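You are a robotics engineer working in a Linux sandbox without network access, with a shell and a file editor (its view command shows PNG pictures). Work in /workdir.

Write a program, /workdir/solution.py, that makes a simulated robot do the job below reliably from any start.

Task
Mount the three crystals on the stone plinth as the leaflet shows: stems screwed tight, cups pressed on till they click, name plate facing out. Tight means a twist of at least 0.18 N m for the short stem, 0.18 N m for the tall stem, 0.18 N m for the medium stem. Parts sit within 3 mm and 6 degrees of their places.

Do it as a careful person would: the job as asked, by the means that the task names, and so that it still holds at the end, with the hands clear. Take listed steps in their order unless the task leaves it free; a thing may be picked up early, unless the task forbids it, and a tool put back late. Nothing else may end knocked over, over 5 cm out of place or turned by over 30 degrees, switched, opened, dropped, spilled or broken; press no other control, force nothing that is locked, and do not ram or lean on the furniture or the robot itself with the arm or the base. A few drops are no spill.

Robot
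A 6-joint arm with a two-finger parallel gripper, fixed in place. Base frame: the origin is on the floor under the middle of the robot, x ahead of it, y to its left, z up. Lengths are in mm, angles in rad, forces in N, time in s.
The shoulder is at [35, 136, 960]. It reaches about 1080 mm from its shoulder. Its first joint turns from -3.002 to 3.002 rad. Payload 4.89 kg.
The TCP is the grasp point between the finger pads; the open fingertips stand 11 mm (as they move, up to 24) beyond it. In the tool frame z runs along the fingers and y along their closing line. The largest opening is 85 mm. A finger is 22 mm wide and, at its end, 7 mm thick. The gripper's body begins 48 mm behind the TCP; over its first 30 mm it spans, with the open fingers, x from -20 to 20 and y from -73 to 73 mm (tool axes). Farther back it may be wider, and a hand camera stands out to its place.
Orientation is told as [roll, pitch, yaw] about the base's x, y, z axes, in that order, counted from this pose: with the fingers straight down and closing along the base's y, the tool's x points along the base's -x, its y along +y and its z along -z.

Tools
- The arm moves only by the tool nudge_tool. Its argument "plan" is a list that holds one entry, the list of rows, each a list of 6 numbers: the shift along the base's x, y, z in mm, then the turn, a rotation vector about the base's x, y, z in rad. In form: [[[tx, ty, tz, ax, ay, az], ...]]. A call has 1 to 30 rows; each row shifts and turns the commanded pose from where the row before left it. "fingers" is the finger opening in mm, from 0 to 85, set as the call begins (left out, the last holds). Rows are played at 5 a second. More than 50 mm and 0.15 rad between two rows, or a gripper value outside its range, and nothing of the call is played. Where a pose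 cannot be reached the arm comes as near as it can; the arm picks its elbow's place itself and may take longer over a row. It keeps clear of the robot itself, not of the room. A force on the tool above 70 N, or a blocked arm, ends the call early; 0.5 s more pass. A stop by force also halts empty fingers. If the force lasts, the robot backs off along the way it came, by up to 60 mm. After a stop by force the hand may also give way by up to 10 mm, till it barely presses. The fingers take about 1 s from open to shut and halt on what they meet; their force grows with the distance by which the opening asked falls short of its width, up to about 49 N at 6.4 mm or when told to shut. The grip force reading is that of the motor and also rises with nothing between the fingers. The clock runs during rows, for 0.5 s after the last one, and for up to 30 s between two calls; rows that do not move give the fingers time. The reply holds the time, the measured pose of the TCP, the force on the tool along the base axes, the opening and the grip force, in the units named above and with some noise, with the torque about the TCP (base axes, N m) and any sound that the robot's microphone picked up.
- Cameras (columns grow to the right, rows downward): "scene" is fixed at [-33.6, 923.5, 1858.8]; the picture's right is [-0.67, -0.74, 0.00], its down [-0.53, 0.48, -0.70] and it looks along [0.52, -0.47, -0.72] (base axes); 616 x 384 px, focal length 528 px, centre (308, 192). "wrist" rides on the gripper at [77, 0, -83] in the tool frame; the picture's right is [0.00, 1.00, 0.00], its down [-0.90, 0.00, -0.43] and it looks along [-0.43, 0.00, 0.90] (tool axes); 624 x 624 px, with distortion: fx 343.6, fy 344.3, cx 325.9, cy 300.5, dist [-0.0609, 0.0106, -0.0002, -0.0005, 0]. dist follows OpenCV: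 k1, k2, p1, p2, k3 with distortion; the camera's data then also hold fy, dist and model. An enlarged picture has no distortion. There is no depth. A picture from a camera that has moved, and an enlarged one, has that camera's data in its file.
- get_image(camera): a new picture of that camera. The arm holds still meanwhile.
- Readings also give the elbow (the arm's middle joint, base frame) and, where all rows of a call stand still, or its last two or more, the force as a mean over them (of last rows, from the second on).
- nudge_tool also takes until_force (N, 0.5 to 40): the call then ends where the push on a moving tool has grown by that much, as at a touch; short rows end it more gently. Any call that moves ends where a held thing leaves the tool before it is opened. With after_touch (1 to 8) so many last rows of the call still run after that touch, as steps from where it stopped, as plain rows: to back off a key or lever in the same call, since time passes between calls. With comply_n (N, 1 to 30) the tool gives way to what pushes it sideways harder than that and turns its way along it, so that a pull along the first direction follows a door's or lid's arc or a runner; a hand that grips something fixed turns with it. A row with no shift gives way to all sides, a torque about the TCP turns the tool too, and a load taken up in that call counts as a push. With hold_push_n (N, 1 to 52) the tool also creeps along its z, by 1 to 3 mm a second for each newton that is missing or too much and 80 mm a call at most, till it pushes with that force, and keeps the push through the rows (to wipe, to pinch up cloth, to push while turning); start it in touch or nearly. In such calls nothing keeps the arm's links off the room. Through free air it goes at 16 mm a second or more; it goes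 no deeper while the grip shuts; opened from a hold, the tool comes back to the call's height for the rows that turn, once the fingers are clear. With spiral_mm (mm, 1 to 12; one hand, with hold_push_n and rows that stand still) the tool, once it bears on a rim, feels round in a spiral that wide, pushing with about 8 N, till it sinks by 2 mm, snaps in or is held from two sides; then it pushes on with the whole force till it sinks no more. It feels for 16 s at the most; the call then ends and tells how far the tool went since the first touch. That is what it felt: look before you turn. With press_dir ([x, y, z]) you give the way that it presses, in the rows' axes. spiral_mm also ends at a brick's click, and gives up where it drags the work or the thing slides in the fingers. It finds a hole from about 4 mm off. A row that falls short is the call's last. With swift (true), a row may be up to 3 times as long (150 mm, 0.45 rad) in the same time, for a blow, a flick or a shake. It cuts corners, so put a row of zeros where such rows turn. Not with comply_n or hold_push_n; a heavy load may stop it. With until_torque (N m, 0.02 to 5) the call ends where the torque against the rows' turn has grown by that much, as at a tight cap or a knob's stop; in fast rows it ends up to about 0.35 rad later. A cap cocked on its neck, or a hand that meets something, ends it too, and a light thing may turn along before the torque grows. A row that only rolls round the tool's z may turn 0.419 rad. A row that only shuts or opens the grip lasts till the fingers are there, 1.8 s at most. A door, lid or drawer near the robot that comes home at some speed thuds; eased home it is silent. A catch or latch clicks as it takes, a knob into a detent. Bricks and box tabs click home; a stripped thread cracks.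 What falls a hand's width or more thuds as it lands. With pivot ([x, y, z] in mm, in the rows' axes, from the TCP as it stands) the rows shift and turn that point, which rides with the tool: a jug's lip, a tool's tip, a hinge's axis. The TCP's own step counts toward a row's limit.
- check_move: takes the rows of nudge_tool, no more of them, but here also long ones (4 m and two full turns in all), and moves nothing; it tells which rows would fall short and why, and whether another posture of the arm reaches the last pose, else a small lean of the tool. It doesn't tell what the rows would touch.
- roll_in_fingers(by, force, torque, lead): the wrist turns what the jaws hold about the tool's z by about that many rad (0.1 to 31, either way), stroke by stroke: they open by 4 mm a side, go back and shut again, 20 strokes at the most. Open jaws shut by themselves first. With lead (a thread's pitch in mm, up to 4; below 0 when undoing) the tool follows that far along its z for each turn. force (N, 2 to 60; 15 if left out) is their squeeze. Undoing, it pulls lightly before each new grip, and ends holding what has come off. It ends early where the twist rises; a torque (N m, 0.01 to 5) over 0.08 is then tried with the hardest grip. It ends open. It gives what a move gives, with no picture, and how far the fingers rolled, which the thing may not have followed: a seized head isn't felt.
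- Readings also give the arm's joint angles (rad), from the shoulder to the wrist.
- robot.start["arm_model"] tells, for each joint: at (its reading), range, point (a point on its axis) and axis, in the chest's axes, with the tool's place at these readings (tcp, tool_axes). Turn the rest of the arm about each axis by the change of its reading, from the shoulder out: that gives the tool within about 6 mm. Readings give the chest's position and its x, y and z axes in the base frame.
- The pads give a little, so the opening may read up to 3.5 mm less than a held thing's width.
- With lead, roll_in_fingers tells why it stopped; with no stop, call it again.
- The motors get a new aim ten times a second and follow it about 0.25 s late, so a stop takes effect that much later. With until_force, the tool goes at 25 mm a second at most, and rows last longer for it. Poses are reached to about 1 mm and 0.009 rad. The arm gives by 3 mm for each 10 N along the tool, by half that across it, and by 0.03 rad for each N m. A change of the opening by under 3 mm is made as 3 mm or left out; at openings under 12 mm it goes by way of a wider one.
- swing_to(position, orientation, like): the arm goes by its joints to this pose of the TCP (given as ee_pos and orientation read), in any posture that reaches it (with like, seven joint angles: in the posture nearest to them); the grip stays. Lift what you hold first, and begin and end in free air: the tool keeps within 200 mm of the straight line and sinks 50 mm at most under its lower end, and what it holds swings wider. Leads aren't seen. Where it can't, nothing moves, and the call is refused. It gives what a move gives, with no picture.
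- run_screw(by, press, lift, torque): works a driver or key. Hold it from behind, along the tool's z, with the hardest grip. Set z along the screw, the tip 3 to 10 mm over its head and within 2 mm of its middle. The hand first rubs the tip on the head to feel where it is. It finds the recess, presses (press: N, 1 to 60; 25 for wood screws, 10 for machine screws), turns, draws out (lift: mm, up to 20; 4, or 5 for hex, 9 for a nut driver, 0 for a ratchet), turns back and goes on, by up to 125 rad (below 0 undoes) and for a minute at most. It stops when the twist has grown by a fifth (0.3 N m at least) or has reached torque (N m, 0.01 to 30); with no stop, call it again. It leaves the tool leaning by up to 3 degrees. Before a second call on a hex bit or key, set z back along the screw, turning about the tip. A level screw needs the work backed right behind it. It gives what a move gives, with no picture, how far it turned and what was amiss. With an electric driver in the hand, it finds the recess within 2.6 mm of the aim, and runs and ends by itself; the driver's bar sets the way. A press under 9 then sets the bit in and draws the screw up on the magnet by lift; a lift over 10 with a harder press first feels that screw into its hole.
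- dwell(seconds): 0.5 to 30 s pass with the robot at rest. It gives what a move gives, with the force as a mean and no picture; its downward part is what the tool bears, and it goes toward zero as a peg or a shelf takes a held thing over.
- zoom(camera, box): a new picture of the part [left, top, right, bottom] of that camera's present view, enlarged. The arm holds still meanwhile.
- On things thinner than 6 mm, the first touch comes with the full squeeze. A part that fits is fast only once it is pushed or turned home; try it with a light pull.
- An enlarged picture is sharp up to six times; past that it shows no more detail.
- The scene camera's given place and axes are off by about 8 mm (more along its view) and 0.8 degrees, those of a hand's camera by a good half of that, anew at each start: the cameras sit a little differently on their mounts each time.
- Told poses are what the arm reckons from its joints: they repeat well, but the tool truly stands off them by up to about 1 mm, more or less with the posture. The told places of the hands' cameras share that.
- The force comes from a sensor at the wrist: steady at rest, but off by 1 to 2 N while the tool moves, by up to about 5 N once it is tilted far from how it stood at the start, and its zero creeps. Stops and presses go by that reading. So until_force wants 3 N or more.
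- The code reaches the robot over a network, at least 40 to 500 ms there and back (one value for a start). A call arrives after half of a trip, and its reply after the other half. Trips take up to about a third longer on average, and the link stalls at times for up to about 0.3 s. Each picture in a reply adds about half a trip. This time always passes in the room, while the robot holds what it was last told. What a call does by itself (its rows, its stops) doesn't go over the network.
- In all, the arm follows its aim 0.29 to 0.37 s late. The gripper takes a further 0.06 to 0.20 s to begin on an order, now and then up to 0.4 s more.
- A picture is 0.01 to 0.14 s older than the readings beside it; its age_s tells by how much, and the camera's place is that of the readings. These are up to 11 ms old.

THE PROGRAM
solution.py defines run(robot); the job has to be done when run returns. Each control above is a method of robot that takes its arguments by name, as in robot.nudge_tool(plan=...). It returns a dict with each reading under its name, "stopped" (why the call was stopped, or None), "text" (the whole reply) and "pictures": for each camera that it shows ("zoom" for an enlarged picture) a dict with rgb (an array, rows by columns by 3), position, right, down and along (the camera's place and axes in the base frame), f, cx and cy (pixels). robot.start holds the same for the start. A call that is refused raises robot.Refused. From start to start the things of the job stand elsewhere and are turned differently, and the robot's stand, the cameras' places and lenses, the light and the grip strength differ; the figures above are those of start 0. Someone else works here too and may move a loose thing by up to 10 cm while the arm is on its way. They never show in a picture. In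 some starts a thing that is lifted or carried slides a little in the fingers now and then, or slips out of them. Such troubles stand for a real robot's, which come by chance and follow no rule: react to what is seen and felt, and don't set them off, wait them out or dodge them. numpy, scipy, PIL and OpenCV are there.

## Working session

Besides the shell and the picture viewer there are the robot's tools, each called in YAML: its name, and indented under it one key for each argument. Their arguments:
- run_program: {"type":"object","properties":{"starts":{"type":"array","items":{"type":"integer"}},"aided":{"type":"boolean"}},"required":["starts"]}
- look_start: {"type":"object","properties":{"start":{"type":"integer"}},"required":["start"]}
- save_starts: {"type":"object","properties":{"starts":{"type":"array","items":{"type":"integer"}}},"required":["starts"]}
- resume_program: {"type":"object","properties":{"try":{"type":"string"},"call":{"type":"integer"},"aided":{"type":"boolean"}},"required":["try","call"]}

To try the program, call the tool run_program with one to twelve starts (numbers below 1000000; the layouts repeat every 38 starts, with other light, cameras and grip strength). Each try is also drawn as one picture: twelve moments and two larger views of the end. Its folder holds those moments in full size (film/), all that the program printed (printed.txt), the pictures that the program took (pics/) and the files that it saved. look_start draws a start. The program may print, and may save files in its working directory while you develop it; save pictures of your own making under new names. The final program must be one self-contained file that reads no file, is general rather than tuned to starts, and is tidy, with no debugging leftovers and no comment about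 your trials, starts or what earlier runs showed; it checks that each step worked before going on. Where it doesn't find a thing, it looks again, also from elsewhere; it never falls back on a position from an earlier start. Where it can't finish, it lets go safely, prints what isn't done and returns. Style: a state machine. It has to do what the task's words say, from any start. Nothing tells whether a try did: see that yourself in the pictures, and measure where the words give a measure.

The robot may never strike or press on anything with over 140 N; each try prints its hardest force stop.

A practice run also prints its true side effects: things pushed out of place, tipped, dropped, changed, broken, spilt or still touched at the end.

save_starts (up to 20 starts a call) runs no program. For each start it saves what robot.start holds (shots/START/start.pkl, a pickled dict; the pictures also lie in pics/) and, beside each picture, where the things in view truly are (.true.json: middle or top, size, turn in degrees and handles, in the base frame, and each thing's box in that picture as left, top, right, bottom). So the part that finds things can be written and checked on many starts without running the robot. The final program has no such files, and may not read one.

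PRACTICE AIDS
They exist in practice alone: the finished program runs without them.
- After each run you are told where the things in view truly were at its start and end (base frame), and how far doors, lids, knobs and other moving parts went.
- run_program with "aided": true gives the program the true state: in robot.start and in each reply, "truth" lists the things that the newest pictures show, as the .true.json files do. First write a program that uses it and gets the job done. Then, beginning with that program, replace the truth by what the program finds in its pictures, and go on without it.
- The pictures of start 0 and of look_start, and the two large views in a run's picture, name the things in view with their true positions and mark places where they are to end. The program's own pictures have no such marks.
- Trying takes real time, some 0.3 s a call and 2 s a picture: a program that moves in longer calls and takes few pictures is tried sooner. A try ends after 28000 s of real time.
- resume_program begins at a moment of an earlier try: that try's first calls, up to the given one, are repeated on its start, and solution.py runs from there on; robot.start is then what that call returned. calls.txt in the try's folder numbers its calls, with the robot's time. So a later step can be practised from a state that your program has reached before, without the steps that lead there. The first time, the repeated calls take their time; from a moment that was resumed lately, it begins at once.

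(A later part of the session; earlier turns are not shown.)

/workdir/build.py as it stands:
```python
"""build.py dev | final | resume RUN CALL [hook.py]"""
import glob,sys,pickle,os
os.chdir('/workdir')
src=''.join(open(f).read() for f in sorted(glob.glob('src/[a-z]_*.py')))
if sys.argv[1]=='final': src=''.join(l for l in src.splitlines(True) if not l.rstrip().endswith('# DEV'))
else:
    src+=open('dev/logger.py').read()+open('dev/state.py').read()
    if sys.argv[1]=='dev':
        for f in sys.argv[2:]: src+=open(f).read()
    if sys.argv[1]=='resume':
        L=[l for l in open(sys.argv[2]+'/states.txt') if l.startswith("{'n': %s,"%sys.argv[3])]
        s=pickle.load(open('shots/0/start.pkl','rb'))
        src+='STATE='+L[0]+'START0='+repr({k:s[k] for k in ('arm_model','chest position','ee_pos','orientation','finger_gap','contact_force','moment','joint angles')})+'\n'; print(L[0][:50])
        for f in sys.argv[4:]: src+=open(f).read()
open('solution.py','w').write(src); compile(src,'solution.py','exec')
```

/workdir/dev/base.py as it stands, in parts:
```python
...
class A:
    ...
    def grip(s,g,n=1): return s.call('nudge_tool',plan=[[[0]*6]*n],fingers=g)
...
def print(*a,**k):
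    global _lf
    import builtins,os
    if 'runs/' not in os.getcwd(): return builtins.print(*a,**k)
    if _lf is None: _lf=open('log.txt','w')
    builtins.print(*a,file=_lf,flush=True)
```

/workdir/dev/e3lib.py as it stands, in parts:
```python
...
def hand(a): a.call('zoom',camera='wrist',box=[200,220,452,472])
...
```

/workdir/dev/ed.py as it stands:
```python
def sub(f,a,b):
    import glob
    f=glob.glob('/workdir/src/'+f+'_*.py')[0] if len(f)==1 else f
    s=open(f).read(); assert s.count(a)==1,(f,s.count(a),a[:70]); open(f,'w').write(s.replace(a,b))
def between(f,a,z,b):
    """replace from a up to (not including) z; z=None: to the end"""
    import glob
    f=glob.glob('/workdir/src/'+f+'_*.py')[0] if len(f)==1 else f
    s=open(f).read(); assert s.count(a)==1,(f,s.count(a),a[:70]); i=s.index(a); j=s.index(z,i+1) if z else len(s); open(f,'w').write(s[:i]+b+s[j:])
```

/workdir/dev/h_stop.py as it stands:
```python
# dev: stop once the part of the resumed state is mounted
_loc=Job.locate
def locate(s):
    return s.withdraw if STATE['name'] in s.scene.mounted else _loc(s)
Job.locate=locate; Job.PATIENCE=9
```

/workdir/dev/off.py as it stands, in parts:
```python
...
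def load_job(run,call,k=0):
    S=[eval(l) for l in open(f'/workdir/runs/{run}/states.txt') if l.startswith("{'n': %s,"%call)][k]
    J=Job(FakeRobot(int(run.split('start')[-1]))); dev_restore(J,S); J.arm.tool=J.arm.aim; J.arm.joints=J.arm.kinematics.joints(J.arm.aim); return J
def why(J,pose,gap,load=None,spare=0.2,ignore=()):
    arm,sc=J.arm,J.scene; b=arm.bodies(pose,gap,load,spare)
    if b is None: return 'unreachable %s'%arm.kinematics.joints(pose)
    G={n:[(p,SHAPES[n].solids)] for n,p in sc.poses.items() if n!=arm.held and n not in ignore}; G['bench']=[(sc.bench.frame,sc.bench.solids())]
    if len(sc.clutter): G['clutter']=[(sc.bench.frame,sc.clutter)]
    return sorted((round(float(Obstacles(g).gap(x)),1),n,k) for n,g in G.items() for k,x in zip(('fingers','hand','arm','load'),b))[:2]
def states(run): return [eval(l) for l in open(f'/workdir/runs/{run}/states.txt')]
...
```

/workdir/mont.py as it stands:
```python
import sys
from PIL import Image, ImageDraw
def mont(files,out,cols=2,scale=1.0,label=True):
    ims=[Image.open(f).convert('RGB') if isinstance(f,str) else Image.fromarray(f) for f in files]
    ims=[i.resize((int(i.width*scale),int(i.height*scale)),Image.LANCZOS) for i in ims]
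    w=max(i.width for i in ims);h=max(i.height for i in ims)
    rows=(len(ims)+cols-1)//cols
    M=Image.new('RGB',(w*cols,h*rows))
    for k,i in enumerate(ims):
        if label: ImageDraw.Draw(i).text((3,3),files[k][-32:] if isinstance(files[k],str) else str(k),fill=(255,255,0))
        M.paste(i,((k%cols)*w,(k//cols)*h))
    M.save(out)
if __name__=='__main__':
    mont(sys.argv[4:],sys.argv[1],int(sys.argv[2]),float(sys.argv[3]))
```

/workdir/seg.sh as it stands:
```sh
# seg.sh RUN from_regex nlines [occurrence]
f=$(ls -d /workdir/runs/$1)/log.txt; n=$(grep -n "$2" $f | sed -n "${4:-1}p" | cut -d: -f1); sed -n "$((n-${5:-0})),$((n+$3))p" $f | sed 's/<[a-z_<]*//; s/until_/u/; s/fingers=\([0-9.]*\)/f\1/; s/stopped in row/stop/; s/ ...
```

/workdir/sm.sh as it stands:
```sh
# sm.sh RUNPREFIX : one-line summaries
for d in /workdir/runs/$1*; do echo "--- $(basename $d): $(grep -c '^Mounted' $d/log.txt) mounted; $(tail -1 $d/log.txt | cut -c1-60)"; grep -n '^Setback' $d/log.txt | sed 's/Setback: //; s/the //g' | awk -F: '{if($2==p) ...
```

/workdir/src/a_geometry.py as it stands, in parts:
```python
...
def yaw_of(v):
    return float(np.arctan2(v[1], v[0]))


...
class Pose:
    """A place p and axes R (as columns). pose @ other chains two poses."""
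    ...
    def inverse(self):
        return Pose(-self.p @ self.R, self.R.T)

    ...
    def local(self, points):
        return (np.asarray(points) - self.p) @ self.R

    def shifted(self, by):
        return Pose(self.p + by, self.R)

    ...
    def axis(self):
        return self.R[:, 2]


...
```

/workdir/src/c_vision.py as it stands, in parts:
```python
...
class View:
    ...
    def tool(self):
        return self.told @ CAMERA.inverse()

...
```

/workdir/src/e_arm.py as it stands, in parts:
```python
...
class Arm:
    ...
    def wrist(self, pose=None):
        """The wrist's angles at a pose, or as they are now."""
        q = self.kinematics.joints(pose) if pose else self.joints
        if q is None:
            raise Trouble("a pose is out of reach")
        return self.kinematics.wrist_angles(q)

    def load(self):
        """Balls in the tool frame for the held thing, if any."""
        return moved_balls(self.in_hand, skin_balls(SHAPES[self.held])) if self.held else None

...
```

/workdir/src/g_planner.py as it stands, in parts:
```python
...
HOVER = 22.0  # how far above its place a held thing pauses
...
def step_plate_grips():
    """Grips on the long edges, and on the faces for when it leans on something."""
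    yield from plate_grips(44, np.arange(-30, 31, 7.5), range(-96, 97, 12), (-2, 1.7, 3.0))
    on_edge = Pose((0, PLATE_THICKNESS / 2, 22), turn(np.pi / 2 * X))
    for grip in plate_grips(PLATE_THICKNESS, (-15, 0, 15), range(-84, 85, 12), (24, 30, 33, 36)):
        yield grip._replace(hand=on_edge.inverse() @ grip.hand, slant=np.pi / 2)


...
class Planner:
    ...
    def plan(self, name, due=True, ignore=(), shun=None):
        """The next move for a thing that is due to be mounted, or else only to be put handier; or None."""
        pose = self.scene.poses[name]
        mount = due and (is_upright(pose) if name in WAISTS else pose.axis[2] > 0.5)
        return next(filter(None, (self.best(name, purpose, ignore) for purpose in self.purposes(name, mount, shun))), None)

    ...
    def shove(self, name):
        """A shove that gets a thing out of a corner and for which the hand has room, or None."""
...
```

resume_program:
  try: "032_start46"
  call: 109
  aided: true

```text
start 46: the program ran to its end; ended at 519 s after 170 calls; force stops 0; side effects: none; picture: runs/034_start46/film.png
truly, at the start (base frame, mm): stone plinth middle [772.0, 79.0, 764.0], turned -95.0 degrees; step plate middle [630.0, 45.0, 761.0], turned -97.0 degrees; name plate middle [785.0, -207.0, 765.0], turned -92.0 degrees; rose quartz ball middle [619.0, -209.0, 774.0], turned -167.0 degrees; amethyst point middle [722.0, -324.0, 751.0], turned -41.0 degrees; selenite tower middle [893.0, -206.0, 774.0], turned 86.0 degrees; short stem middle [553.0, 204.0, 753.0], turned -142.0 degrees; claw cup middle [603.0, 346.0, 757.0], turned 106.0 degrees; tall stem middle [589.0, 240.0, 754.0], turned 37.0 degrees; deep cup middle [755.0, 464.0, 756.0], turned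 -177.0 degrees; medium stem middle [691.0, 483.0, 753.0], turned -159.0 degrees; wide cup middle [888.0, 37.0, 750.0], turned -155.0 degrees; plate rest middle [630.0, 45.0, 749.0], turned -97.0 degrees; peg board middle [740.0, 335.0, 749.0], turned -90.0 degrees; crystal board middle [710.0, -204.0, 749.0], turned -92.0 degrees
truly, at the end (base frame, mm): stone plinth middle [788.0, 55.0, 764.0], turned -102.0 degrees; step plate middle [832.0, 51.0, 776.0], turned -79.0 degrees; name plate middle [785.0, -207.0, 765.0], turned -92.0 degrees; rose quartz ball middle [619.0, -209.0, 774.0], turned -167.0 degrees; amethyst point middle [722.0, -324.0, 751.0], turned -41.0 degrees; selenite tower middle [893.0, -206.0, 774.0], turned 86.0 degrees; short stem middle [553.0, 204.0, 753.0], turned -142.0 degrees; claw cup middle [603.0, 346.0, 757.0], turned 106.0 degrees; tall stem middle [589.0, 240.0, 754.0], turned 37.0 degrees; deep cup middle [755.0, 464.0, 756.0], turned -177.0 degrees; medium stem middle [691.0, 483.0, 753.0], turned -159.0 degrees; wide cup middle [995.0, 29.0, 751.0], turned -145.0 degrees; plate rest middle [630.0, 45.0, 749.0], turned -97.0 degrees; peg board middle [740.0, 335.0, 749.0], turned -90.0 degrees; crystal board middle [710.0, -204.0, 749.0], turned -92.0 degrees
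```

```bash
cd /workdir && grep -v 'pic[0-9]\|travel\|settle' runs/034_start46/log.txt | cut -c1-170 | head -60
```

```text
== decide step plate (call 109, cpu 0, real 97)
MISFIT step plate 90.9 -33.2 0.011
MISFIT step plate 90.9 -33.2 0.011
== make_room step plate (call 109, cpu 1, real 98)
#112 t226 shove<make_room 23 until_force=4.0| [704.8,189.3,765.9] [0.003,0.002,-1.642] F[0.4,-0.5,-0.8] M[0.10,0.06,0.00] g0.0/35 
#113 t230 shove<make_room 20 until_force=12.0| [700.9,140.1,766.2] [0.003,0.002,-1.642] F[0.3,1.2,-0.8] M[-0.02,0.06,-0.01] g0.0/37 
#114 t231 shove<make_room 1 | [701.2,142.3,766.1] [0.003,0.000,-1.642] F[0.0,0.1,-0.9] M[0.01,0.00,-0.01] g0.0/35 
#115 t233 shove<make_room 6 | [701.0,142.5,791.1] [0.003,0.002,-1.642] F[0.9,0.2,-1.4] M[-0.03,0.12,-0.03] g0.0/35 
Setback: the step plate had to be pushed clear.
== recover step plate (call 115, cpu 6, real 119)
#116 t235 back_off<recover 6 until_force=20.0| [701.1,142.4,815.2] [0.003,0.002,-1.642] F[0.2,0.2,-0.7] M[-0.02,0.02,-0.02] g0.0/35 
== locate step plate (call 116, cpu 6, real 121)
INSPECT step plate 0.84 [0.2 2.1 0.2] err[-0.3,0.5,0.8] tilt 0/0 yaw+179.9
== decide step plate (call 123, cpu 6, real 128)
MISFIT step plate 109.8 -33.0 0.01
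MISFIT step plate 109.8 -33.0 0.01
== grasp step plate (call 123, cpu 6, real 128)
MOVE step plate True w 44 slant 0 open 60 merit -14.3 [786.  78. 773.] 1.0
LAST LOOK step plate 0.3 0.83 err[-0.3,0.5,0.8] tilt 0/0 yaw+179.9
#127 t253 take<grasp 9 until_force=9.0| [687.1,-64.3,763.8] [0.002,0.002,-1.642] F[0.2,-0.5,-0.8] M[0.09,0.03,0.01] g60.4/0 
#128 t255 reach_under<take<grasp 9 until_force=3.0| [687.2,-64.4,759.1] [0.002,0.000,-1.642] F[0.1,0.4,0.2] M[-0.04,-0.01,0.00] g60.4/0 stopped in row 9: touch
#129 t256 reach_under<take<grasp 2 | [687.2,-64.4,759.1] [0.002,0.000,-1.642] F[0.2,0.6,0.1] M[-0.08,0.01,0.00] g60.4/0 
UNDER 1.4 0.9 [687.2 -64.4 759.1]
#130 t258 reach_under<take<grasp 1 | [687.2,-64.1,761.1] [0.002,0.000,-1.642] F[0.1,0.3,-0.9] M[-0.03,0.01,-0.02] g60.4/0 
#131 t259 fingers<take<grasp 1 fingers=0.0| [686.4,-64.1,762.1] [0.000,0.000,-1.641] F[-0.3,0.4,0.9] M[-0.01,0.05,-0.02] g43.9/48 
#132 t260 fingers<take<grasp 1 fingers=0.0| [686.4,-64.1,762.1] [0.000,0.000,-1.641] F[0.0,0.2,1.6] M[-0.04,0.13,0.00] g43.9/47 
HOLD step plate stay 0.85 0.4 slid 0.86 0.9 held: err[0.3,0.6,-0.2] tilt 0/0 yaw+180.0 seen: err[0.4,0.2,-0.2] tilt 0/0 yaw+180.0
#134 t262 lift<grasp 5 until_force=16.0| [686.7,-65.0,784.9] [0.003,0.000,-1.640] F[0.4,0.3,-5.0] M[-0.34,0.09,-0.03] g43.9/47 
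== carry step plate (call 134, cpu 7, real 141)
HOLD step plate stay 0.16 0.7 slid 0.52 36.5 held: err[6.6,3.6,16.0] tilt 1/11 yaw+175.7 seen: err[9.4,3.6,38.0] tilt 9/11 yaw+175.6
HOLD step plate stay 0.16 1.0 slid 0.53 37.2 held: err[6.6,3.6,16.0] tilt 1/11 yaw+175.7 seen: err[9.3,2.6,38.1] tilt 9/11 yaw+175.6
Setback: the step plate slid in the fingers.
== recover step plate (call 137, cpu 8, real 147)
HOLD step plate stay 0.53 0.2 slid 0.53 0.4 held: err[6.9,3.0,38.2] tilt 9/11 yaw+175.6 seen: err[9.3,2.7,38.0] tilt 9/11 yaw+175.6
HOLD step plate stay 0.53 0.1 slid 0.52 1.0 held: err[6.9,3.0,38.2] tilt 9/11 yaw+175.6 seen: err[9.3,2.7,38.1] tilt 9/11 yaw+175.6
== put_back step plate (call 139, cpu 10, real 152)
#141 t273 lower<put_back 20 until_force=4.0| [684.9,-66.0,773.9] [-0.002,-0.136,-1.630] F[-1.8,-3.5,-3.9] M[-0.19,0.05,0.01] g43.9/48 stopped in row 3: touch
LOWERED step plate 22.6
#142 t275 fingers<let_go<put_back 1 fingers=49.9| [683.1,-66.2,773.1] [-0.002,-0.135,-1.630] F[-3.4,0.3,-1.8] M[-0.07,0.02,0.05] g49.2/0 
#143 t277 let_go<put_back 6 | [686.6,-56.4,818.8] [0.002,-0.147,-1.639] F[-0.1,0.1,-1.4] M[0.00,-0.02,-0.02] g49.5/0 
Setback: the step plate had to be put back.
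== recover step plate (call 143, cpu 10, real 162)
== locate step plate (call 143, cpu 10, real 162)
INSPECT step plate 0.42 [2.3 0.8 2.7] err[2.2,2.9,25.9] tilt 20/0 yaw-180.0
Setback: the step plate is not where it was.
== recover step plate (call 150, cpu 10, real 170)
== search step plate (call 150, cpu 10, real 170)
JUDGE plinth 0.62
JUDGE crystal board 0.76
JUDGE name plate 0.78
JUDGE short stem 0.48
JUDGE wide cup 0.59
JUDGE amethyst point 0.51
JUDGE deep cup 0.68
JUDGE rose quartz ball 0.91
JUDGE peg board 0.78
JUDGE plate rest 0.93
JUDGE claw cup 0.57
JUDGE selenite tower 0.67
JUDGE tall stem 0.53
```

```bash
cd /workdir && grep -v 'pic[0-9]\|look_round\|settle\|JUDGE\|fly_over' runs/034_start46/log.txt | sed 's/<[a-z_<]*//' | cut -c1-150 | sed -n '36,40p;52,150p'
```

```text
HOLD step plate stay 0.16 1.0 slid 0.53 37.2 held: err[6.6,3.6,16.0] tilt 1/11 yaw+175.7 seen: err[9.3,2.6,38.1] tilt 9/11 yaw+175.6
Setback: the step plate slid in the fingers.
== recover step plate (call 137, cpu 8, real 147)
HOLD step plate stay 0.53 0.2 slid 0.53 0.4 held: err[6.9,3.0,38.2] tilt 9/11 yaw+175.6 seen: err[9.3,2.7,38.0] tilt 9/11 yaw+175.6
HOLD step plate stay 0.53 0.1 slid 0.52 1.0 held: err[6.9,3.0,38.2] tilt 9/11 yaw+175.6 seen: err[9.3,2.7,38.1] tilt 9/11 yaw+175.6
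== recover step plate (call 150, cpu 10, real 170)
== search step plate (call 150, cpu 10, real 170)
FLAT crystal board []
FLAT peg board []
FLAT step plate [0.31, 0.27, 0.27, 0.25, 0.21, 0.21, 0.2, 0.19]
FLAT plate rest []
PARTS {'step': 0.78}
== locate step plate (call 186, cpu 39, real 231)
INSPECT step plate 0.84 [ 0.   0.  -0.1] err[0.3,-0.2,0.5] tilt 0/0 yaw-0.2
== decide step plate (call 192, cpu 39, real 251)
MISFIT step plate 115.2 -33.3 0.025
MISFIT step plate 115.2 -33.3 0.025
== grasp step plate (call 192, cpu 40, real 251)
MOVE step plate True w 44 slant 0 open 60 merit -14.9 [786.  78. 773.] 1.0
#193 t368 fingers 1 fingers=60.0| [738.1,90.4,899.6] [-0.505,-0.113,-0.305] F[0.6,0.5,-1.5] M[-0.13,0.03,-0.01] g60.4/0 
#194 t374 travel 25 | [685.5,-66.5,809.5] [-0.003,-0.009,1.504] F[0.3,0.3,-0.6] M[-0.02,0.04,-0.01] g60.4/0 
LAST LOOK step plate 0.1 0.84 err[0.3,-0.2,0.5] tilt 0/0 yaw-0.2
#199 t380 take 9 until_force=9.0| [684.1,-68.8,764.2] [0.000,-0.002,1.513] F[0.6,0.2,0.1] M[-0.01,0.09,-0.02] g60.4/0 
#200 t383 reach_under 10 until_force=3.0| [684.4,-68.9,759.0] [0.000,-0.002,1.513] F[0.3,0.5,0.1] M[-0.05,0.02,0.00] g60.4/0 stopped in row 10: touch
#201 t384 reach_under 2 | [684.4,-68.9,759.0] [0.000,-0.002,1.513] F[0.2,0.6,0.3] M[-0.03,0.00,0.00] g60.4/0 
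UNDER 2.1 0.2 [684.4 -68.9 759. ]
#202 t385 reach_under 1 | [684.3,-68.8,761.0] [0.000,-0.002,1.513] F[0.4,0.6,-0.7] M[-0.07,0.06,0.00] g60.4/0 
#203 t387 fingers 1 fingers=0.0| [684.3,-69.2,762.2] [0.000,0.000,1.513] F[-0.1,0.6,1.7] M[-0.15,0.07,-0.02] g43.9/47 
#204 t388 fingers 1 fingers=0.0| [684.3,-69.2,762.2] [0.000,0.000,1.513] F[-0.2,0.6,2.8] M[0.11,-0.13,-0.09] g43.9/48 
HOLD step plate stay 0.81 0.3 slid 0.85 2.0 held: err[0.2,-0.2,-0.5] tilt 0/0 yaw-0.3 seen: err[0.2,-0.0,-0.5] tilt 0/0 yaw-0.3
#206 t390 lift 5 until_force=16.0| [684.0,-69.3,784.5] [-0.002,0.000,1.513] F[0.0,0.0,-5.0] M[-0.31,0.03,-0.02] g43.9/48 
== carry step plate (call 206, cpu 40, real 270)
#207 t393 travel 8 | [776.6,-6.3,833.2] [0.021,-0.009,1.533] F[-9.8,-3.7,-2.1] M[0.05,0.39,1.51] g46.9/48 
HOLD step plate stay 0.09 0.2 slid 0.27 6.8 held: err[9.4,5.0,16.3] tilt 1/11 yaw-7.2 seen: err[8.9,7.7,12.6] tilt 2/11 yaw-7.2
HOLD step plate stay 0.14 0.8 slid 0.24 5.0 held: err[9.4,5.0,16.3] tilt 1/11 yaw-7.2 seen: err[7.8,1.4,16.6] tilt 2/11 yaw-7.1
Setback: the step plate slid in the fingers.
== recover step plate (call 209, cpu 41, real 277)
HOLD step plate stay 0.11 0.5 slid 0.27 8.0 held: err[9.4,5.0,16.3] tilt 1/11 yaw-7.2 seen: err[9.0,8.0,15.0] tilt 4/11 yaw-7.2
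HOLD step plate stay 0.15 1.0 slid 0.27 6.3 held: err[9.4,5.0,16.3] tilt 1/11 yaw-7.2 seen: err[9.3,7.6,12.7] tilt 2/11 yaw-7.2
== shed step plate (call 211, cpu 43, real 282)
#212 t399 travel 11 | [835.6,-45.1,918.4] [0.024,-0.007,1.496] F[0.0,-0.2,-0.9] M[0.06,0.02,-0.01] g0.0/10 stopped in row 6: the held thing left the t
#213 t401 fingers 3 fingers=0.0| [835.8,-45.0,918.2] [0.023,-0.009,1.494] F[0.1,0.1,-0.7] M[0.00,0.03,-0.01] g0.0/28 
#214 t403 travel 8 | [910.9,150.8,1003.3] [0.024,-0.011,1.747] F[-0.1,0.1,-0.5] M[0.00,-0.01,-0.02] g0.0/28 
Setback: the step plate had to be laid down.
== recover step plate (call 214, cpu 43, real 288)
== search step plate (call 214, cpu 43, real 288)
FLAT crystal board []
FLAT peg board []
FLAT step plate [0.39, 0.37, 0.31, 0.3, 0.29, 0.27, 0.26, 0.22]
FLAT plate rest []
PARTS {'step': 0.75, 'wide': 0.64}
== locate step plate (call 251, cpu 74, real 353)
INSPECT step plate 0.8 [0.  0.1 0.1] err[0.0,0.6,0.2] tilt 0/0 yaw+0.5
== decide step plate (call 257, cpu 75, real 373)
MISFIT step plate 81.7 -33.5 0.055
MISFIT step plate 81.7 -33.5 0.055
== grasp step plate (call 257, cpu 75, real 373)
MOVE step plate True w 44 slant 0 open 54 merit -20.4 [786.  78. 773.] 1.0
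#258 t486 fingers 1 fingers=54.0| [876.6,150.7,870.1] [0.187,0.534,1.627] F[0.3,0.6,-1.9] M[-0.14,0.03,0.03] g54.5/0 
#259 t493 travel 28 | [848.8,-66.8,808.1] [0.000,0.002,-1.597] F[0.2,0.2,-0.6] M[0.00,0.03,-0.01] g54.5/0 
LAST LOOK step plate 0.2 0.82 err[0.0,0.6,0.2] tilt 0/0 yaw+0.5
#262 t497 take 9 until_force=9.0| [849.2,-67.5,764.6] [-0.002,0.002,-1.599] F[3.8,-0.8,2.1] M[-0.02,0.11,0.00] g54.1/0 
#263 t498 reach_under 9 until_force=3.0| [849.5,-67.2,762.5] [0.000,0.002,-1.597] F[2.0,-0.3,0.2] M[0.06,0.05,-0.02] g54.1/0 stopped in row 5: touch
#264 t499 reach_under 2 | [849.2,-67.2,762.7] [0.002,0.002,-1.599] F[4.0,0.4,-0.4] M[-0.03,0.07,-0.06] g54.1/0 
UNDER 2.8 -2.5 [849.2 -67.2 762.7]
#265 t500 reach_under 1 | [849.1,-67.2,762.8] [0.004,0.002,-1.599] F[6.0,0.7,-2.6] M[-0.05,0.00,-0.07] g53.5/0 
#266 t502 fingers 1 fingers=0.0| [848.3,-67.3,763.4] [0.004,0.002,-1.599] F[1.3,-0.1,-0.8] M[-0.25,0.02,0.05] g43.9/47 
#267 t504 fingers 1 fingers=0.0| [848.4,-67.2,763.4] [0.004,0.002,-1.599] F[-0.2,-0.2,-0.3] M[0.00,0.08,0.01] g43.9/47 
HOLD step plate stay 0.87 0.5 slid 0.87 0.6 held: err[0.2,0.6,-0.8] tilt 0/0 yaw+0.4 seen: err[0.2,0.6,-0.6] tilt 0/0 yaw+0.4
#269 t506 lift 5 until_force=16.0| [848.2,-67.4,787.6] [-0.005,-0.004,-1.601] F[0.0,-0.2,-4.9] M[-0.30,0.02,-0.01] g43.9/46 
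== carry step plate (call 269, cpu 75, real 389)
#270 t508 travel 7 | [777.0,-17.6,834.1] [-0.002,-0.002,-1.653] F[0.2,0.2,-4.7] M[-0.37,0.06,-0.01] g43.9/47 
HOLD step plate stay 0.37 1.7 slid 0.84 14.7 held: err[-0.2,0.8,7.6] tilt 0/5 yaw+0.3 seen: err[-0.3,0.1,0.0] tilt 4/5 yaw+0.3
Setback: the step plate slid in the fingers.
== recover step plate (call 271, cpu 76, real 392)
HOLD step plate stay 0.83 0.2 slid 0.83 0.4 held: err[-0.3,0.0,-0.1] tilt 4/5 yaw+0.3 seen: err[-0.3,-0.0,-0.1] tilt 4/5 yaw+0.3
== carry step plate (call 272, cpu 76, real 393)
#273 t510 travel 3 | [777.2,-18.8,835.3] [0.002,0.063,-1.653] F[0.5,-0.2,-5.3] M[-0.31,0.09,-0.01] g43.9/47 
HOLD step plate stay 0.84 0.8 slid 0.86 3.1 held: err[0.2,-0.5,1.3] tilt 0/2 yaw+0.3 seen: err[0.1,-0.2,1.1] tilt 1/2 yaw+0.3
== insert step plate (call 274, cpu 76, real 395)
PLINTH 0.81 5.8 err[-1.1,3.9,-0.2] tilt 0/0 yaw-1.6
Setback: the plinth is not where it was.
== recover step plate (call 275, cpu 76, real 396)
HOLD step plate stay 0.83 1.0 slid 0.86 4.0 held: err[0.2,-0.5,1.3] tilt 0/2 yaw+0.3 seen: err[0.1,-0.3,1.0] tilt 1/2 yaw+0.3
== put_back step plate (call 276, cpu 77, real 398)
#277 t514 travel 8 | [847.5,-67.9,800.5] [-0.003,0.071,-1.599] F[0.5,0.0,0.2] M[0.06,0.13,0.01] g0.0/27 stopped in row 7: the held thing left the tool
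#278 t515 fingers 3 fingers=0.0| [847.4,-67.9,800.4] [-0.003,0.070,-1.599] F[1.4,-0.3,0.2] M[0.04,0.16,0.00] g0.0/35 
Setback: the step plate left the fingers.
== give_up step plate (call 278, cpu 77, real 403)
== withdraw step plate (call 278, cpu 77, real 403)
#279 t519 travel 16 | [604.6,104.6,1008.5] [0.000,-0.002,-0.003] F[0.9,-0.1,-0.6] M[0.07,0.13,-0.01] g0.0/35 
Not done: step plate, short stem, tall stem, medium stem, claw cup, deep cup, wide cup, rose quartz ball, amethyst point, selenite tower, name plate.
```

View /workdir/runs/034_start46/film.png

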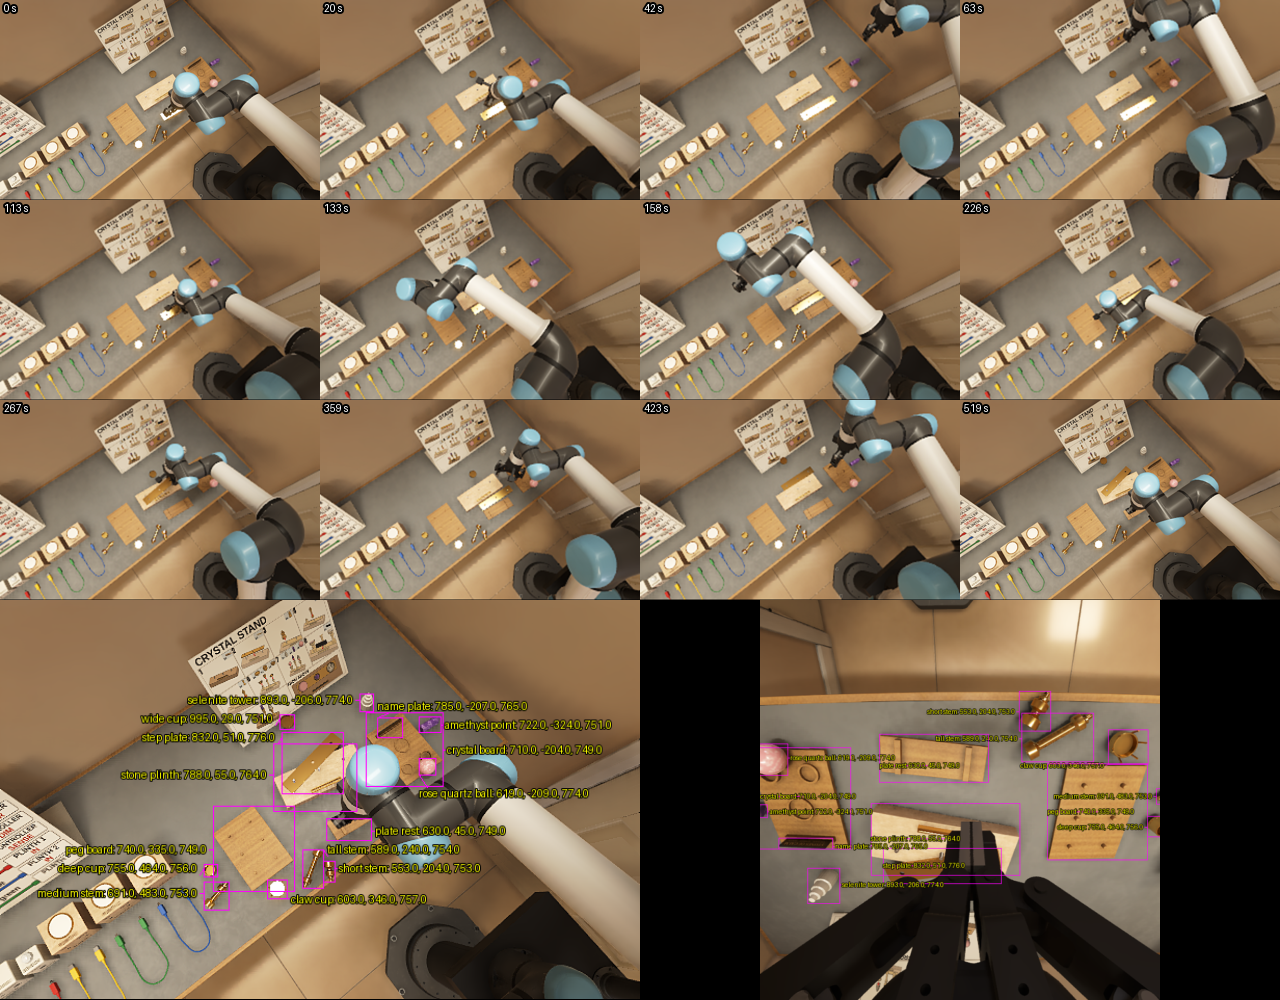

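```bash
cd /workdir && cat > /tmp/e.py <<'E'
exec(open('/workdir/dev/ed.py').read())
sub('g','range(-96, 97, 12), (-2, 1.7, 3.0))','range(-48, 49, 12), (-2, 1.7, 3.0))')
sub('g','range(-84, 85, 12), (24, 30, 33, 36))','range(-48, 49, 12), (24, 30, 33, 36))')
sub('g','"""Grips on the long edges, and on the faces for when it leans on something."""','"""Grips on the long edges, and on the faces for when it leans on something; near the middle, as it is heavy."""')
E
python /tmp/e.py; cat > /tmp/a.py <<'E'
exec(open('/workdir/dev/off.py').read())
for run,call in (('032_start46',109),('032_start48',109),('032_start46',137),('032_start46',348)):
    J=load_job(run,call,-1); print(run,call)
    for k in range(5):
        m=J.planner.plan('step plate')
        if m: print('  grip',m.grip.hand.p,m.final); break
        t=time.time(); s=J.planner.shove('step plate'); pl=J.scene.poses['plinth']; print('  ',pl.local(J.scene.poses['step plate'].p),s and (s.shift@pl.R,s.on_top,s.tool.axis),round(time.time()-t,1))
        if not s: break
        J.scene.poses['step plate']=J.scene.poses['step plate'].shifted(s.shift)
E
OMP_NUM_THREADS=1 timeout 500 python /tmp/a.py
```

```text
032_start46 109
   [ 20.39 -74.61   0.78] (array([80.  ,  0.85,  0.  ]), False, array([ 0.,  0., -1.])) 0.9
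  grip [-48.     0.    23.78] True
032_start48 109
   [ 9.65 79.14  0.87] (array([-48.6 ,  11.74,   0.  ]), False, array([ 0.,  0., -1.])) 3.1
  grip [ 0.    0.   23.78] True
032_start46 137
   [-50.46 -75.17   0.91] (array([20.  ,  0.25,  0.  ]), False, array([-0.  , -0.78, -0.62])) 1.1
   [-30.46 -74.92   0.91] (array([20.  ,  0.25,  0.  ]), False, array([ 0.,  0., -1.])) 1.1
   [-10.46 -74.67   0.91] (array([109.99,   1.38,   0.  ]), False, array([ 0.,  0., -1.])) 0.6
  grip [-48.     0.    23.78] True
032_start46 348
   [-72.34 -75.54   0.94] (array([  5.48, -19.24,   0.  ]), False, array([ 0.,  0., -1.])) 1.9
  grip [ 0.    0.   23.78] True
```

```bash
cd /workdir && python build.py resume runs/032_start46 109 dev/h_stop.py
```

```text
{'n': 109, 'state': 'decide', 'poses': {'plinth': 
```

resume_program:
  try: "032_start46"
  call: 109
  aided: true

```text
start 46: the program ran to its end; ended at 292 s after 41 calls; force stops 0; side effects: none; picture: runs/035_start46/film.png
truly, at the start (base frame, mm): stone plinth middle [772.0, 79.0, 764.0], turned -95.0 degrees; step plate middle [630.0, 45.0, 761.0], turned -97.0 degrees; name plate middle [785.0, -207.0, 765.0], turned -92.0 degrees; rose quartz ball middle [619.0, -209.0, 774.0], turned -167.0 degrees; amethyst point middle [722.0, -324.0, 751.0], turned -41.0 degrees; selenite tower middle [893.0, -206.0, 774.0], turned 86.0 degrees; short stem middle [553.0, 204.0, 753.0], turned -142.0 degrees; claw cup middle [603.0, 346.0, 757.0], turned 106.0 degrees; tall stem middle [589.0, 240.0, 754.0], turned 37.0 degrees; deep cup middle [755.0, 464.0, 756.0], turned -177.0 degrees; medium stem middle [691.0, 483.0, 753.0], turned -159.0 degrees; wide cup middle [888.0, 37.0, 750.0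], turned -155.0 degrees; plate rest middle [630.0, 45.0, 749.0], turned -97.0 degrees; peg board middle [740.0, 335.0, 749.0], turned -90.0 degrees; crystal board middle [710.0, -204.0, 749.0], turned -92.0 degrees
truly, at the end (base frame, mm): stone plinth middle [772.0, 79.0, 764.0], turned -95.0 degrees; step plate middle [786.0, 77.0, 776.0], turned -95.0 degrees; name plate middle [785.0, -207.0, 765.0], turned -92.0 degrees; rose quartz ball middle [619.0, -209.0, 774.0], turned -167.0 degrees; amethyst point middle [722.0, -324.0, 751.0], turned -41.0 degrees; selenite tower middle [893.0, -206.0, 774.0], turned 86.0 degrees; short stem middle [553.0, 204.0, 753.0], turned -142.0 degrees; claw cup middle [603.0, 346.0, 757.0], turned 106.0 degrees; tall stem middle [589.0, 240.0, 754.0], turned 37.0 degrees; deep cup middle [755.0, 464.0, 756.0], turned -177.0 degrees; medium stem middle [691.0, 483.0, 753.0], turned -159.0 degrees; wide cup middle [888.0, 37.0, 750.0], turned -155.0 degrees; plate rest middle [630.0, 45.0, 749.0], turned -97.0 degrees; peg board middle [740.0, 335.0, 749.0], turned -90.0 degrees; crystal board middle [710.0, -204.0, 749.0], turned -92.0 degrees
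```

```bash
cd /workdir && ./sm.sh 035; python build.py resume runs/032_start48 109 dev/h_stop.py
```

```text
--- 035_start46: 1 mounted; Not done: short stem, tall stem, medium stem, claw cup, deep
12:step plate had to be pushed clear.
{'n': 109, 'state': 'decide', 'poses': {'plinth': 
```

resume_program:
  try: "032_start48"
  call: 109
  aided: true

```text
start 48: the program ran to its end; ended at 368 s after 87 calls; force stops 0; side effects: none; picture: runs/036_start48/film.png
truly, at the start (base frame, mm): stone plinth middle [904.0, 251.0, 764.0], turned 95.0 degrees; step plate middle [667.0, 258.0, 761.0], turned -80.0 degrees; name plate middle [814.0, -28.0, 765.0], turned -103.0 degrees; rose quartz ball middle [776.0, 131.0, 764.0], turned 129.0 degrees; amethyst point middle [761.0, 233.0, 778.0], turned 152.0 degrees; selenite tower middle [917.0, 66.0, 774.0], turned -173.0 degrees; short stem middle [594.0, 315.0, 753.0], turned -103.0 degrees; claw cup middle [724.0, 490.0, 767.0], turned -166.0 degrees; tall stem middle [778.0, 414.0, 757.0], turned -34.0 degrees; deep cup middle [641.0, 489.0, 756.0], turned 174.0 degrees; medium stem middle [706.0, 422.0, 753.0], turned -51.0 degrees; wide cup middle [730.0, 563.0, 760.0], turned 162.0 degrees
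truly, at the end (base frame, mm): stone plinth middle [904.0, 251.0, 764.0], turned 95.0 degrees; step plate middle [890.0, 249.0, 776.0], turned -84.0 degrees; name plate middle [814.0, -28.0, 765.0], turned -103.0 degrees; rose quartz ball middle [776.0, 131.0, 764.0], turned 129.0 degrees; amethyst point middle [727.0, 354.0, 778.0], turned 150.0 degrees; selenite tower middle [917.0, 66.0, 774.0], turned -173.0 degrees; short stem middle [594.0, 315.0, 753.0], turned -103.0 degrees; claw cup middle [724.0, 490.0, 767.0], turned -166.0 degrees; tall stem middle [778.0, 414.0, 757.0], turned -34.0 degrees; deep cup middle [641.0, 489.0, 756.0], turned 174.0 degrees; medium stem middle [706.0, 422.0, 754.0], turned -51.0 degrees; wide cup middle [730.0, 563.0, 760.0], turned 162.0 degrees
```

```bash
cd /workdir && ./sm.sh 036; ./seg.sh 032_start40 'no clear way' 14 1 14 | cut -c1-150
```

```text
--- 036_start48: 1 mounted; Not done: short stem, tall stem, medium stem, claw cup, deep
11:step plate had to be pushed clear. x2
51:amethyst point is in way of step plate.
117:step plate slid in fingers.
MISFIT medium stem 172.2 -24.2 1.608
== grasp medium stem (call 433, cpu 451, real 1624)
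MOVE medium stem False w 29 slant 60 open 45 merit -6.9 [855. -15. 739.] 1.0
#434 fingers 1 f45.0| [706.1,-67.8,917.8] [0.622,0.017,-1.913] F[-0.1,-1.2,-1.0] M[0.16,-0.14,0.08] g45.2/0 
#435 travel 26 | [825.8,-74.8,806.3] [0.004,-0.562,0.419] F[0.6,0.4,0.4] M[-0.04,0.06,0.00] g45.2/0 
#436 pic137 take
LAST LOOK medium stem 0.4 0.68 err[-0.6,-0.2,-0.8] tilt 92/92
#437 take 9 uforce=9.0| [847.5,-64.6,769.1] [0.004,-0.562,0.419] F[0.0,0.6,0.1] M[-0.06,-0.04,-0.03] g45.2/0 
#438 fingers 1 f0.0| [847.4,-64.6,769.1] [0.004,-0.562,0.419] F[0.1,0.5,0.3] M[-0.07,-0.05,-0.03] g28.4/42 
#439 fingers 1 f0.0| [847.4,-64.6,769.1] [0.004,-0.563,0.419] F[0.2,0.4,0.3] M[-0.11,0.00,-0.02] g28.4/42 
#440 pic138 picture_hold
HOLD medium stem stay 0.64 0.4 slid 0.66 0.8 held: err[-0.8,0.2,-0.8] tilt 92/92 seen: err[-0.4,0.2,-1.0] tilt 92/92
#441 lift 5 uforce=16.0| [846.8,-65.2,792.1] [0.004,-0.562,0.419] F[0.5,0.5,-2.4] M[-0.01,-0.02,-0.02] g28.4/42 
== carry medium stem (call 441, cpu 451, real 1637)
Setback: there is no clear way.
== recover medium stem (call 441, cpu 453, real 1638)
#442 pic139 picture_hold
HOLD medium stem stay 0.64 0.6 slid 0.66 1.6 held: err[-0.4,-0.4,-0.8] tilt 92/92 seen: err[0.5,-0.2,-1.0] tilt 92/92
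== carry medium stem (call 442, cpu 453, real 1641)
Setback: there is no clear way.
== recover medium stem (call 442, cpu 455, real 1642)
#443 pic140 picture_hold
HOLD medium stem stay 0.65 0.9 slid 0.67 1.7 held: err[-0.4,-0.4,-1.8] tilt 92/92 seen: err[0.5,-0.2,-1.5] tilt 92/92
== carry medium stem (call 443, cpu 456, real 1646)
Setback: there is no clear way.
== recover medium stem (call 443, cpu 457, real 1648)
#444 pic141 picture_hold
HOLD medium stem stay 0.66 0.9 slid 0.68 1.7 held: err[-0.4,-0.4,-1.8] tilt 92/92 seen: err[0.5,-0.2,-1.5] tilt 92/92
== carry medium stem (call 444, cpu 458, real 1651)
```

```bash
cd /workdir && grep 'INSPECT\|Setback\|MOVE\|shove<make_room [0-9]* \(until_force=12\|hold\)' runs/036_start48/log.txt | cut -c1-150; cat > /tmp/a.py <<'E'
exec(open('/workdir/dev/off.py').read())
for s in states('036_start48'):
    if s['state']=='decide':
        p=Pose(*s['poses']['step plate']); pl=Pose(*s['poses']['plinth']); r=pl.inverse()@p
        print(s['n'],r.p.round(1),round(np.degrees(yaw_of(r.R[:,0])),1),round(r.axis[2],2))
J=load_job('032_start40',441,0); arm=J.arm
goal=(J.move.goal@arm.in_hand.inverse()).shifted(HOVER*Z)
print(arm.aim.p,goal.p,arm.wrist(),arm.wrist(goal))
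for z in range(0,200,20):
    print(z,why(J,arm.aim.shifted(z*Z),28,arm.load()),why(J,goal.shifted(z*Z),28,arm.load()))
E
OMP_NUM_THREADS=1 timeout 500 python /tmp/a.py
```

```text
#113 t222 shove<make_room 20 until_force=12.0| [819.1,332.2,766.2] [0.000,0.004,-1.709] F[0.1,3.1,3.1] M[-0.09,0.07,-0.01] g0.0/30 
Setback: the step plate had to be pushed clear.
INSPECT step plate 0.84 [ 3.2  5.8 -0.4] err[-0.5,0.1,-0.0] tilt 0/0 yaw+0.3
#130 t262 shove<make_room 9 until_force=12.0| [812.5,320.5,765.1] [0.000,0.000,-1.967] F[0.2,0.8,-0.4] M[0.00,-0.01,-0.01] g0.0/33 
Setback: the step plate had to be pushed clear.
INSPECT step plate 0.8 [ 6.4  3.7 -0. ] err[-0.6,0.2,-0.0] tilt 0/0 yaw+0.2
Setback: the amethyst point is in the way of the step plate.
INSPECT amethyst point 0.84 [-0.1 -0.   0.4] err[-0.6,0.5,0.3] tilt 0/0
MOVE amethyst point False w 22.5 slant 0 open 38.5 merit 24.3 [727. 354. 739.] 1.0
INSPECT step plate 0.81 [ 0.4 -0.2 -0.1] err[-0.3,-0.0,-0.1] tilt 0/0 yaw+0.2
MOVE step plate True w 44 slant 0 open 47.6 merit -14.1 [890. 249. 773.] 1.0
Setback: the step plate slid in the fingers.
INSPECT step plate 0.78 [-0.2 -0.9  0.3] err[-0.2,-0.5,-0.2] tilt 0/0 yaw-0.3
109 [ 9.7 79.1  0.9] -178.6 1.0
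123 [-32.5  86.9   0.5] -178.2 1.0
139 [-44.3  88.2   0.5] -177.3 1.0
167 [-44.6  87.9   0.4] -177.3 1.0
195 [-0.9 14.3 34.3] -179.8 1.0
[847.87 -64.83 792.86] [846.42 -29.4  782.07] [-0.41  0.39  0.71] [-0.06  1.04 -1.64]
0 [(15.6, 'tall stem', 'hand'), (20.8, 'plinth', 'hand')] [(7.6, 'tall stem', 'hand'), (18.4, 'plinth', 'hand')]
20 [(24.5, 'tall stem', 'hand'), (37.7, 'plinth', 'load')] [(7.6, 'tall stem', 'hand'), (32.0, 'plinth', 'hand')]
40 [(25.4, 'tall stem', 'hand'), (40.0, 'amethyst point', 'arm')] [(2.6, 'tall stem', 'hand'), (40.0, 'amethyst point', 'arm')]
60 [(27.9, 'tall stem', 'hand'), (40.0, 'amethyst point', 'arm')] [(4.8, 'tall stem', 'hand'), (40.0, 'amethyst point', 'arm')]
80 [(36.9, 'tall stem', 'hand'), (40.0, 'amethyst point', 'arm')] [(14.8, 'tall stem', 'hand'), (40.0, 'amethyst point', 'arm')]
100 [(40.0, 'amethyst point', 'arm'), (40.0, 'amethyst point', 'fingers')] [(28.2, 'tall stem', 'hand'), (40.0, 'amethyst point', 'arm')]
120 [(40.0, 'amethyst point', 'arm'), (40.0, 'amethyst point', 'fingers')] [(40.0, 'amethyst point', 'arm'), (40.0, 'amethyst point', 'fingers')]
140 [(40.0, 'amethyst point', 'arm'), (40.0, 'amethyst point', 'fingers')] [(40.0, 'amethyst point', 'arm'), (40.0, 'amethyst point', 'fingers')]
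160 [(40.0, 'amethyst point', 'arm'), (40.0, 'amethyst point', 'fingers')] [(40.0, 'amethyst point', 'arm'), (40.0, 'amethyst point', 'fingers')]
180 [(40.0, 'amethyst point', 'arm'), (40.0, 'amethyst point', 'fingers')] [(40.0, 'amethyst point', 'arm'), (40.0, 'amethyst point', 'fingers')]
```

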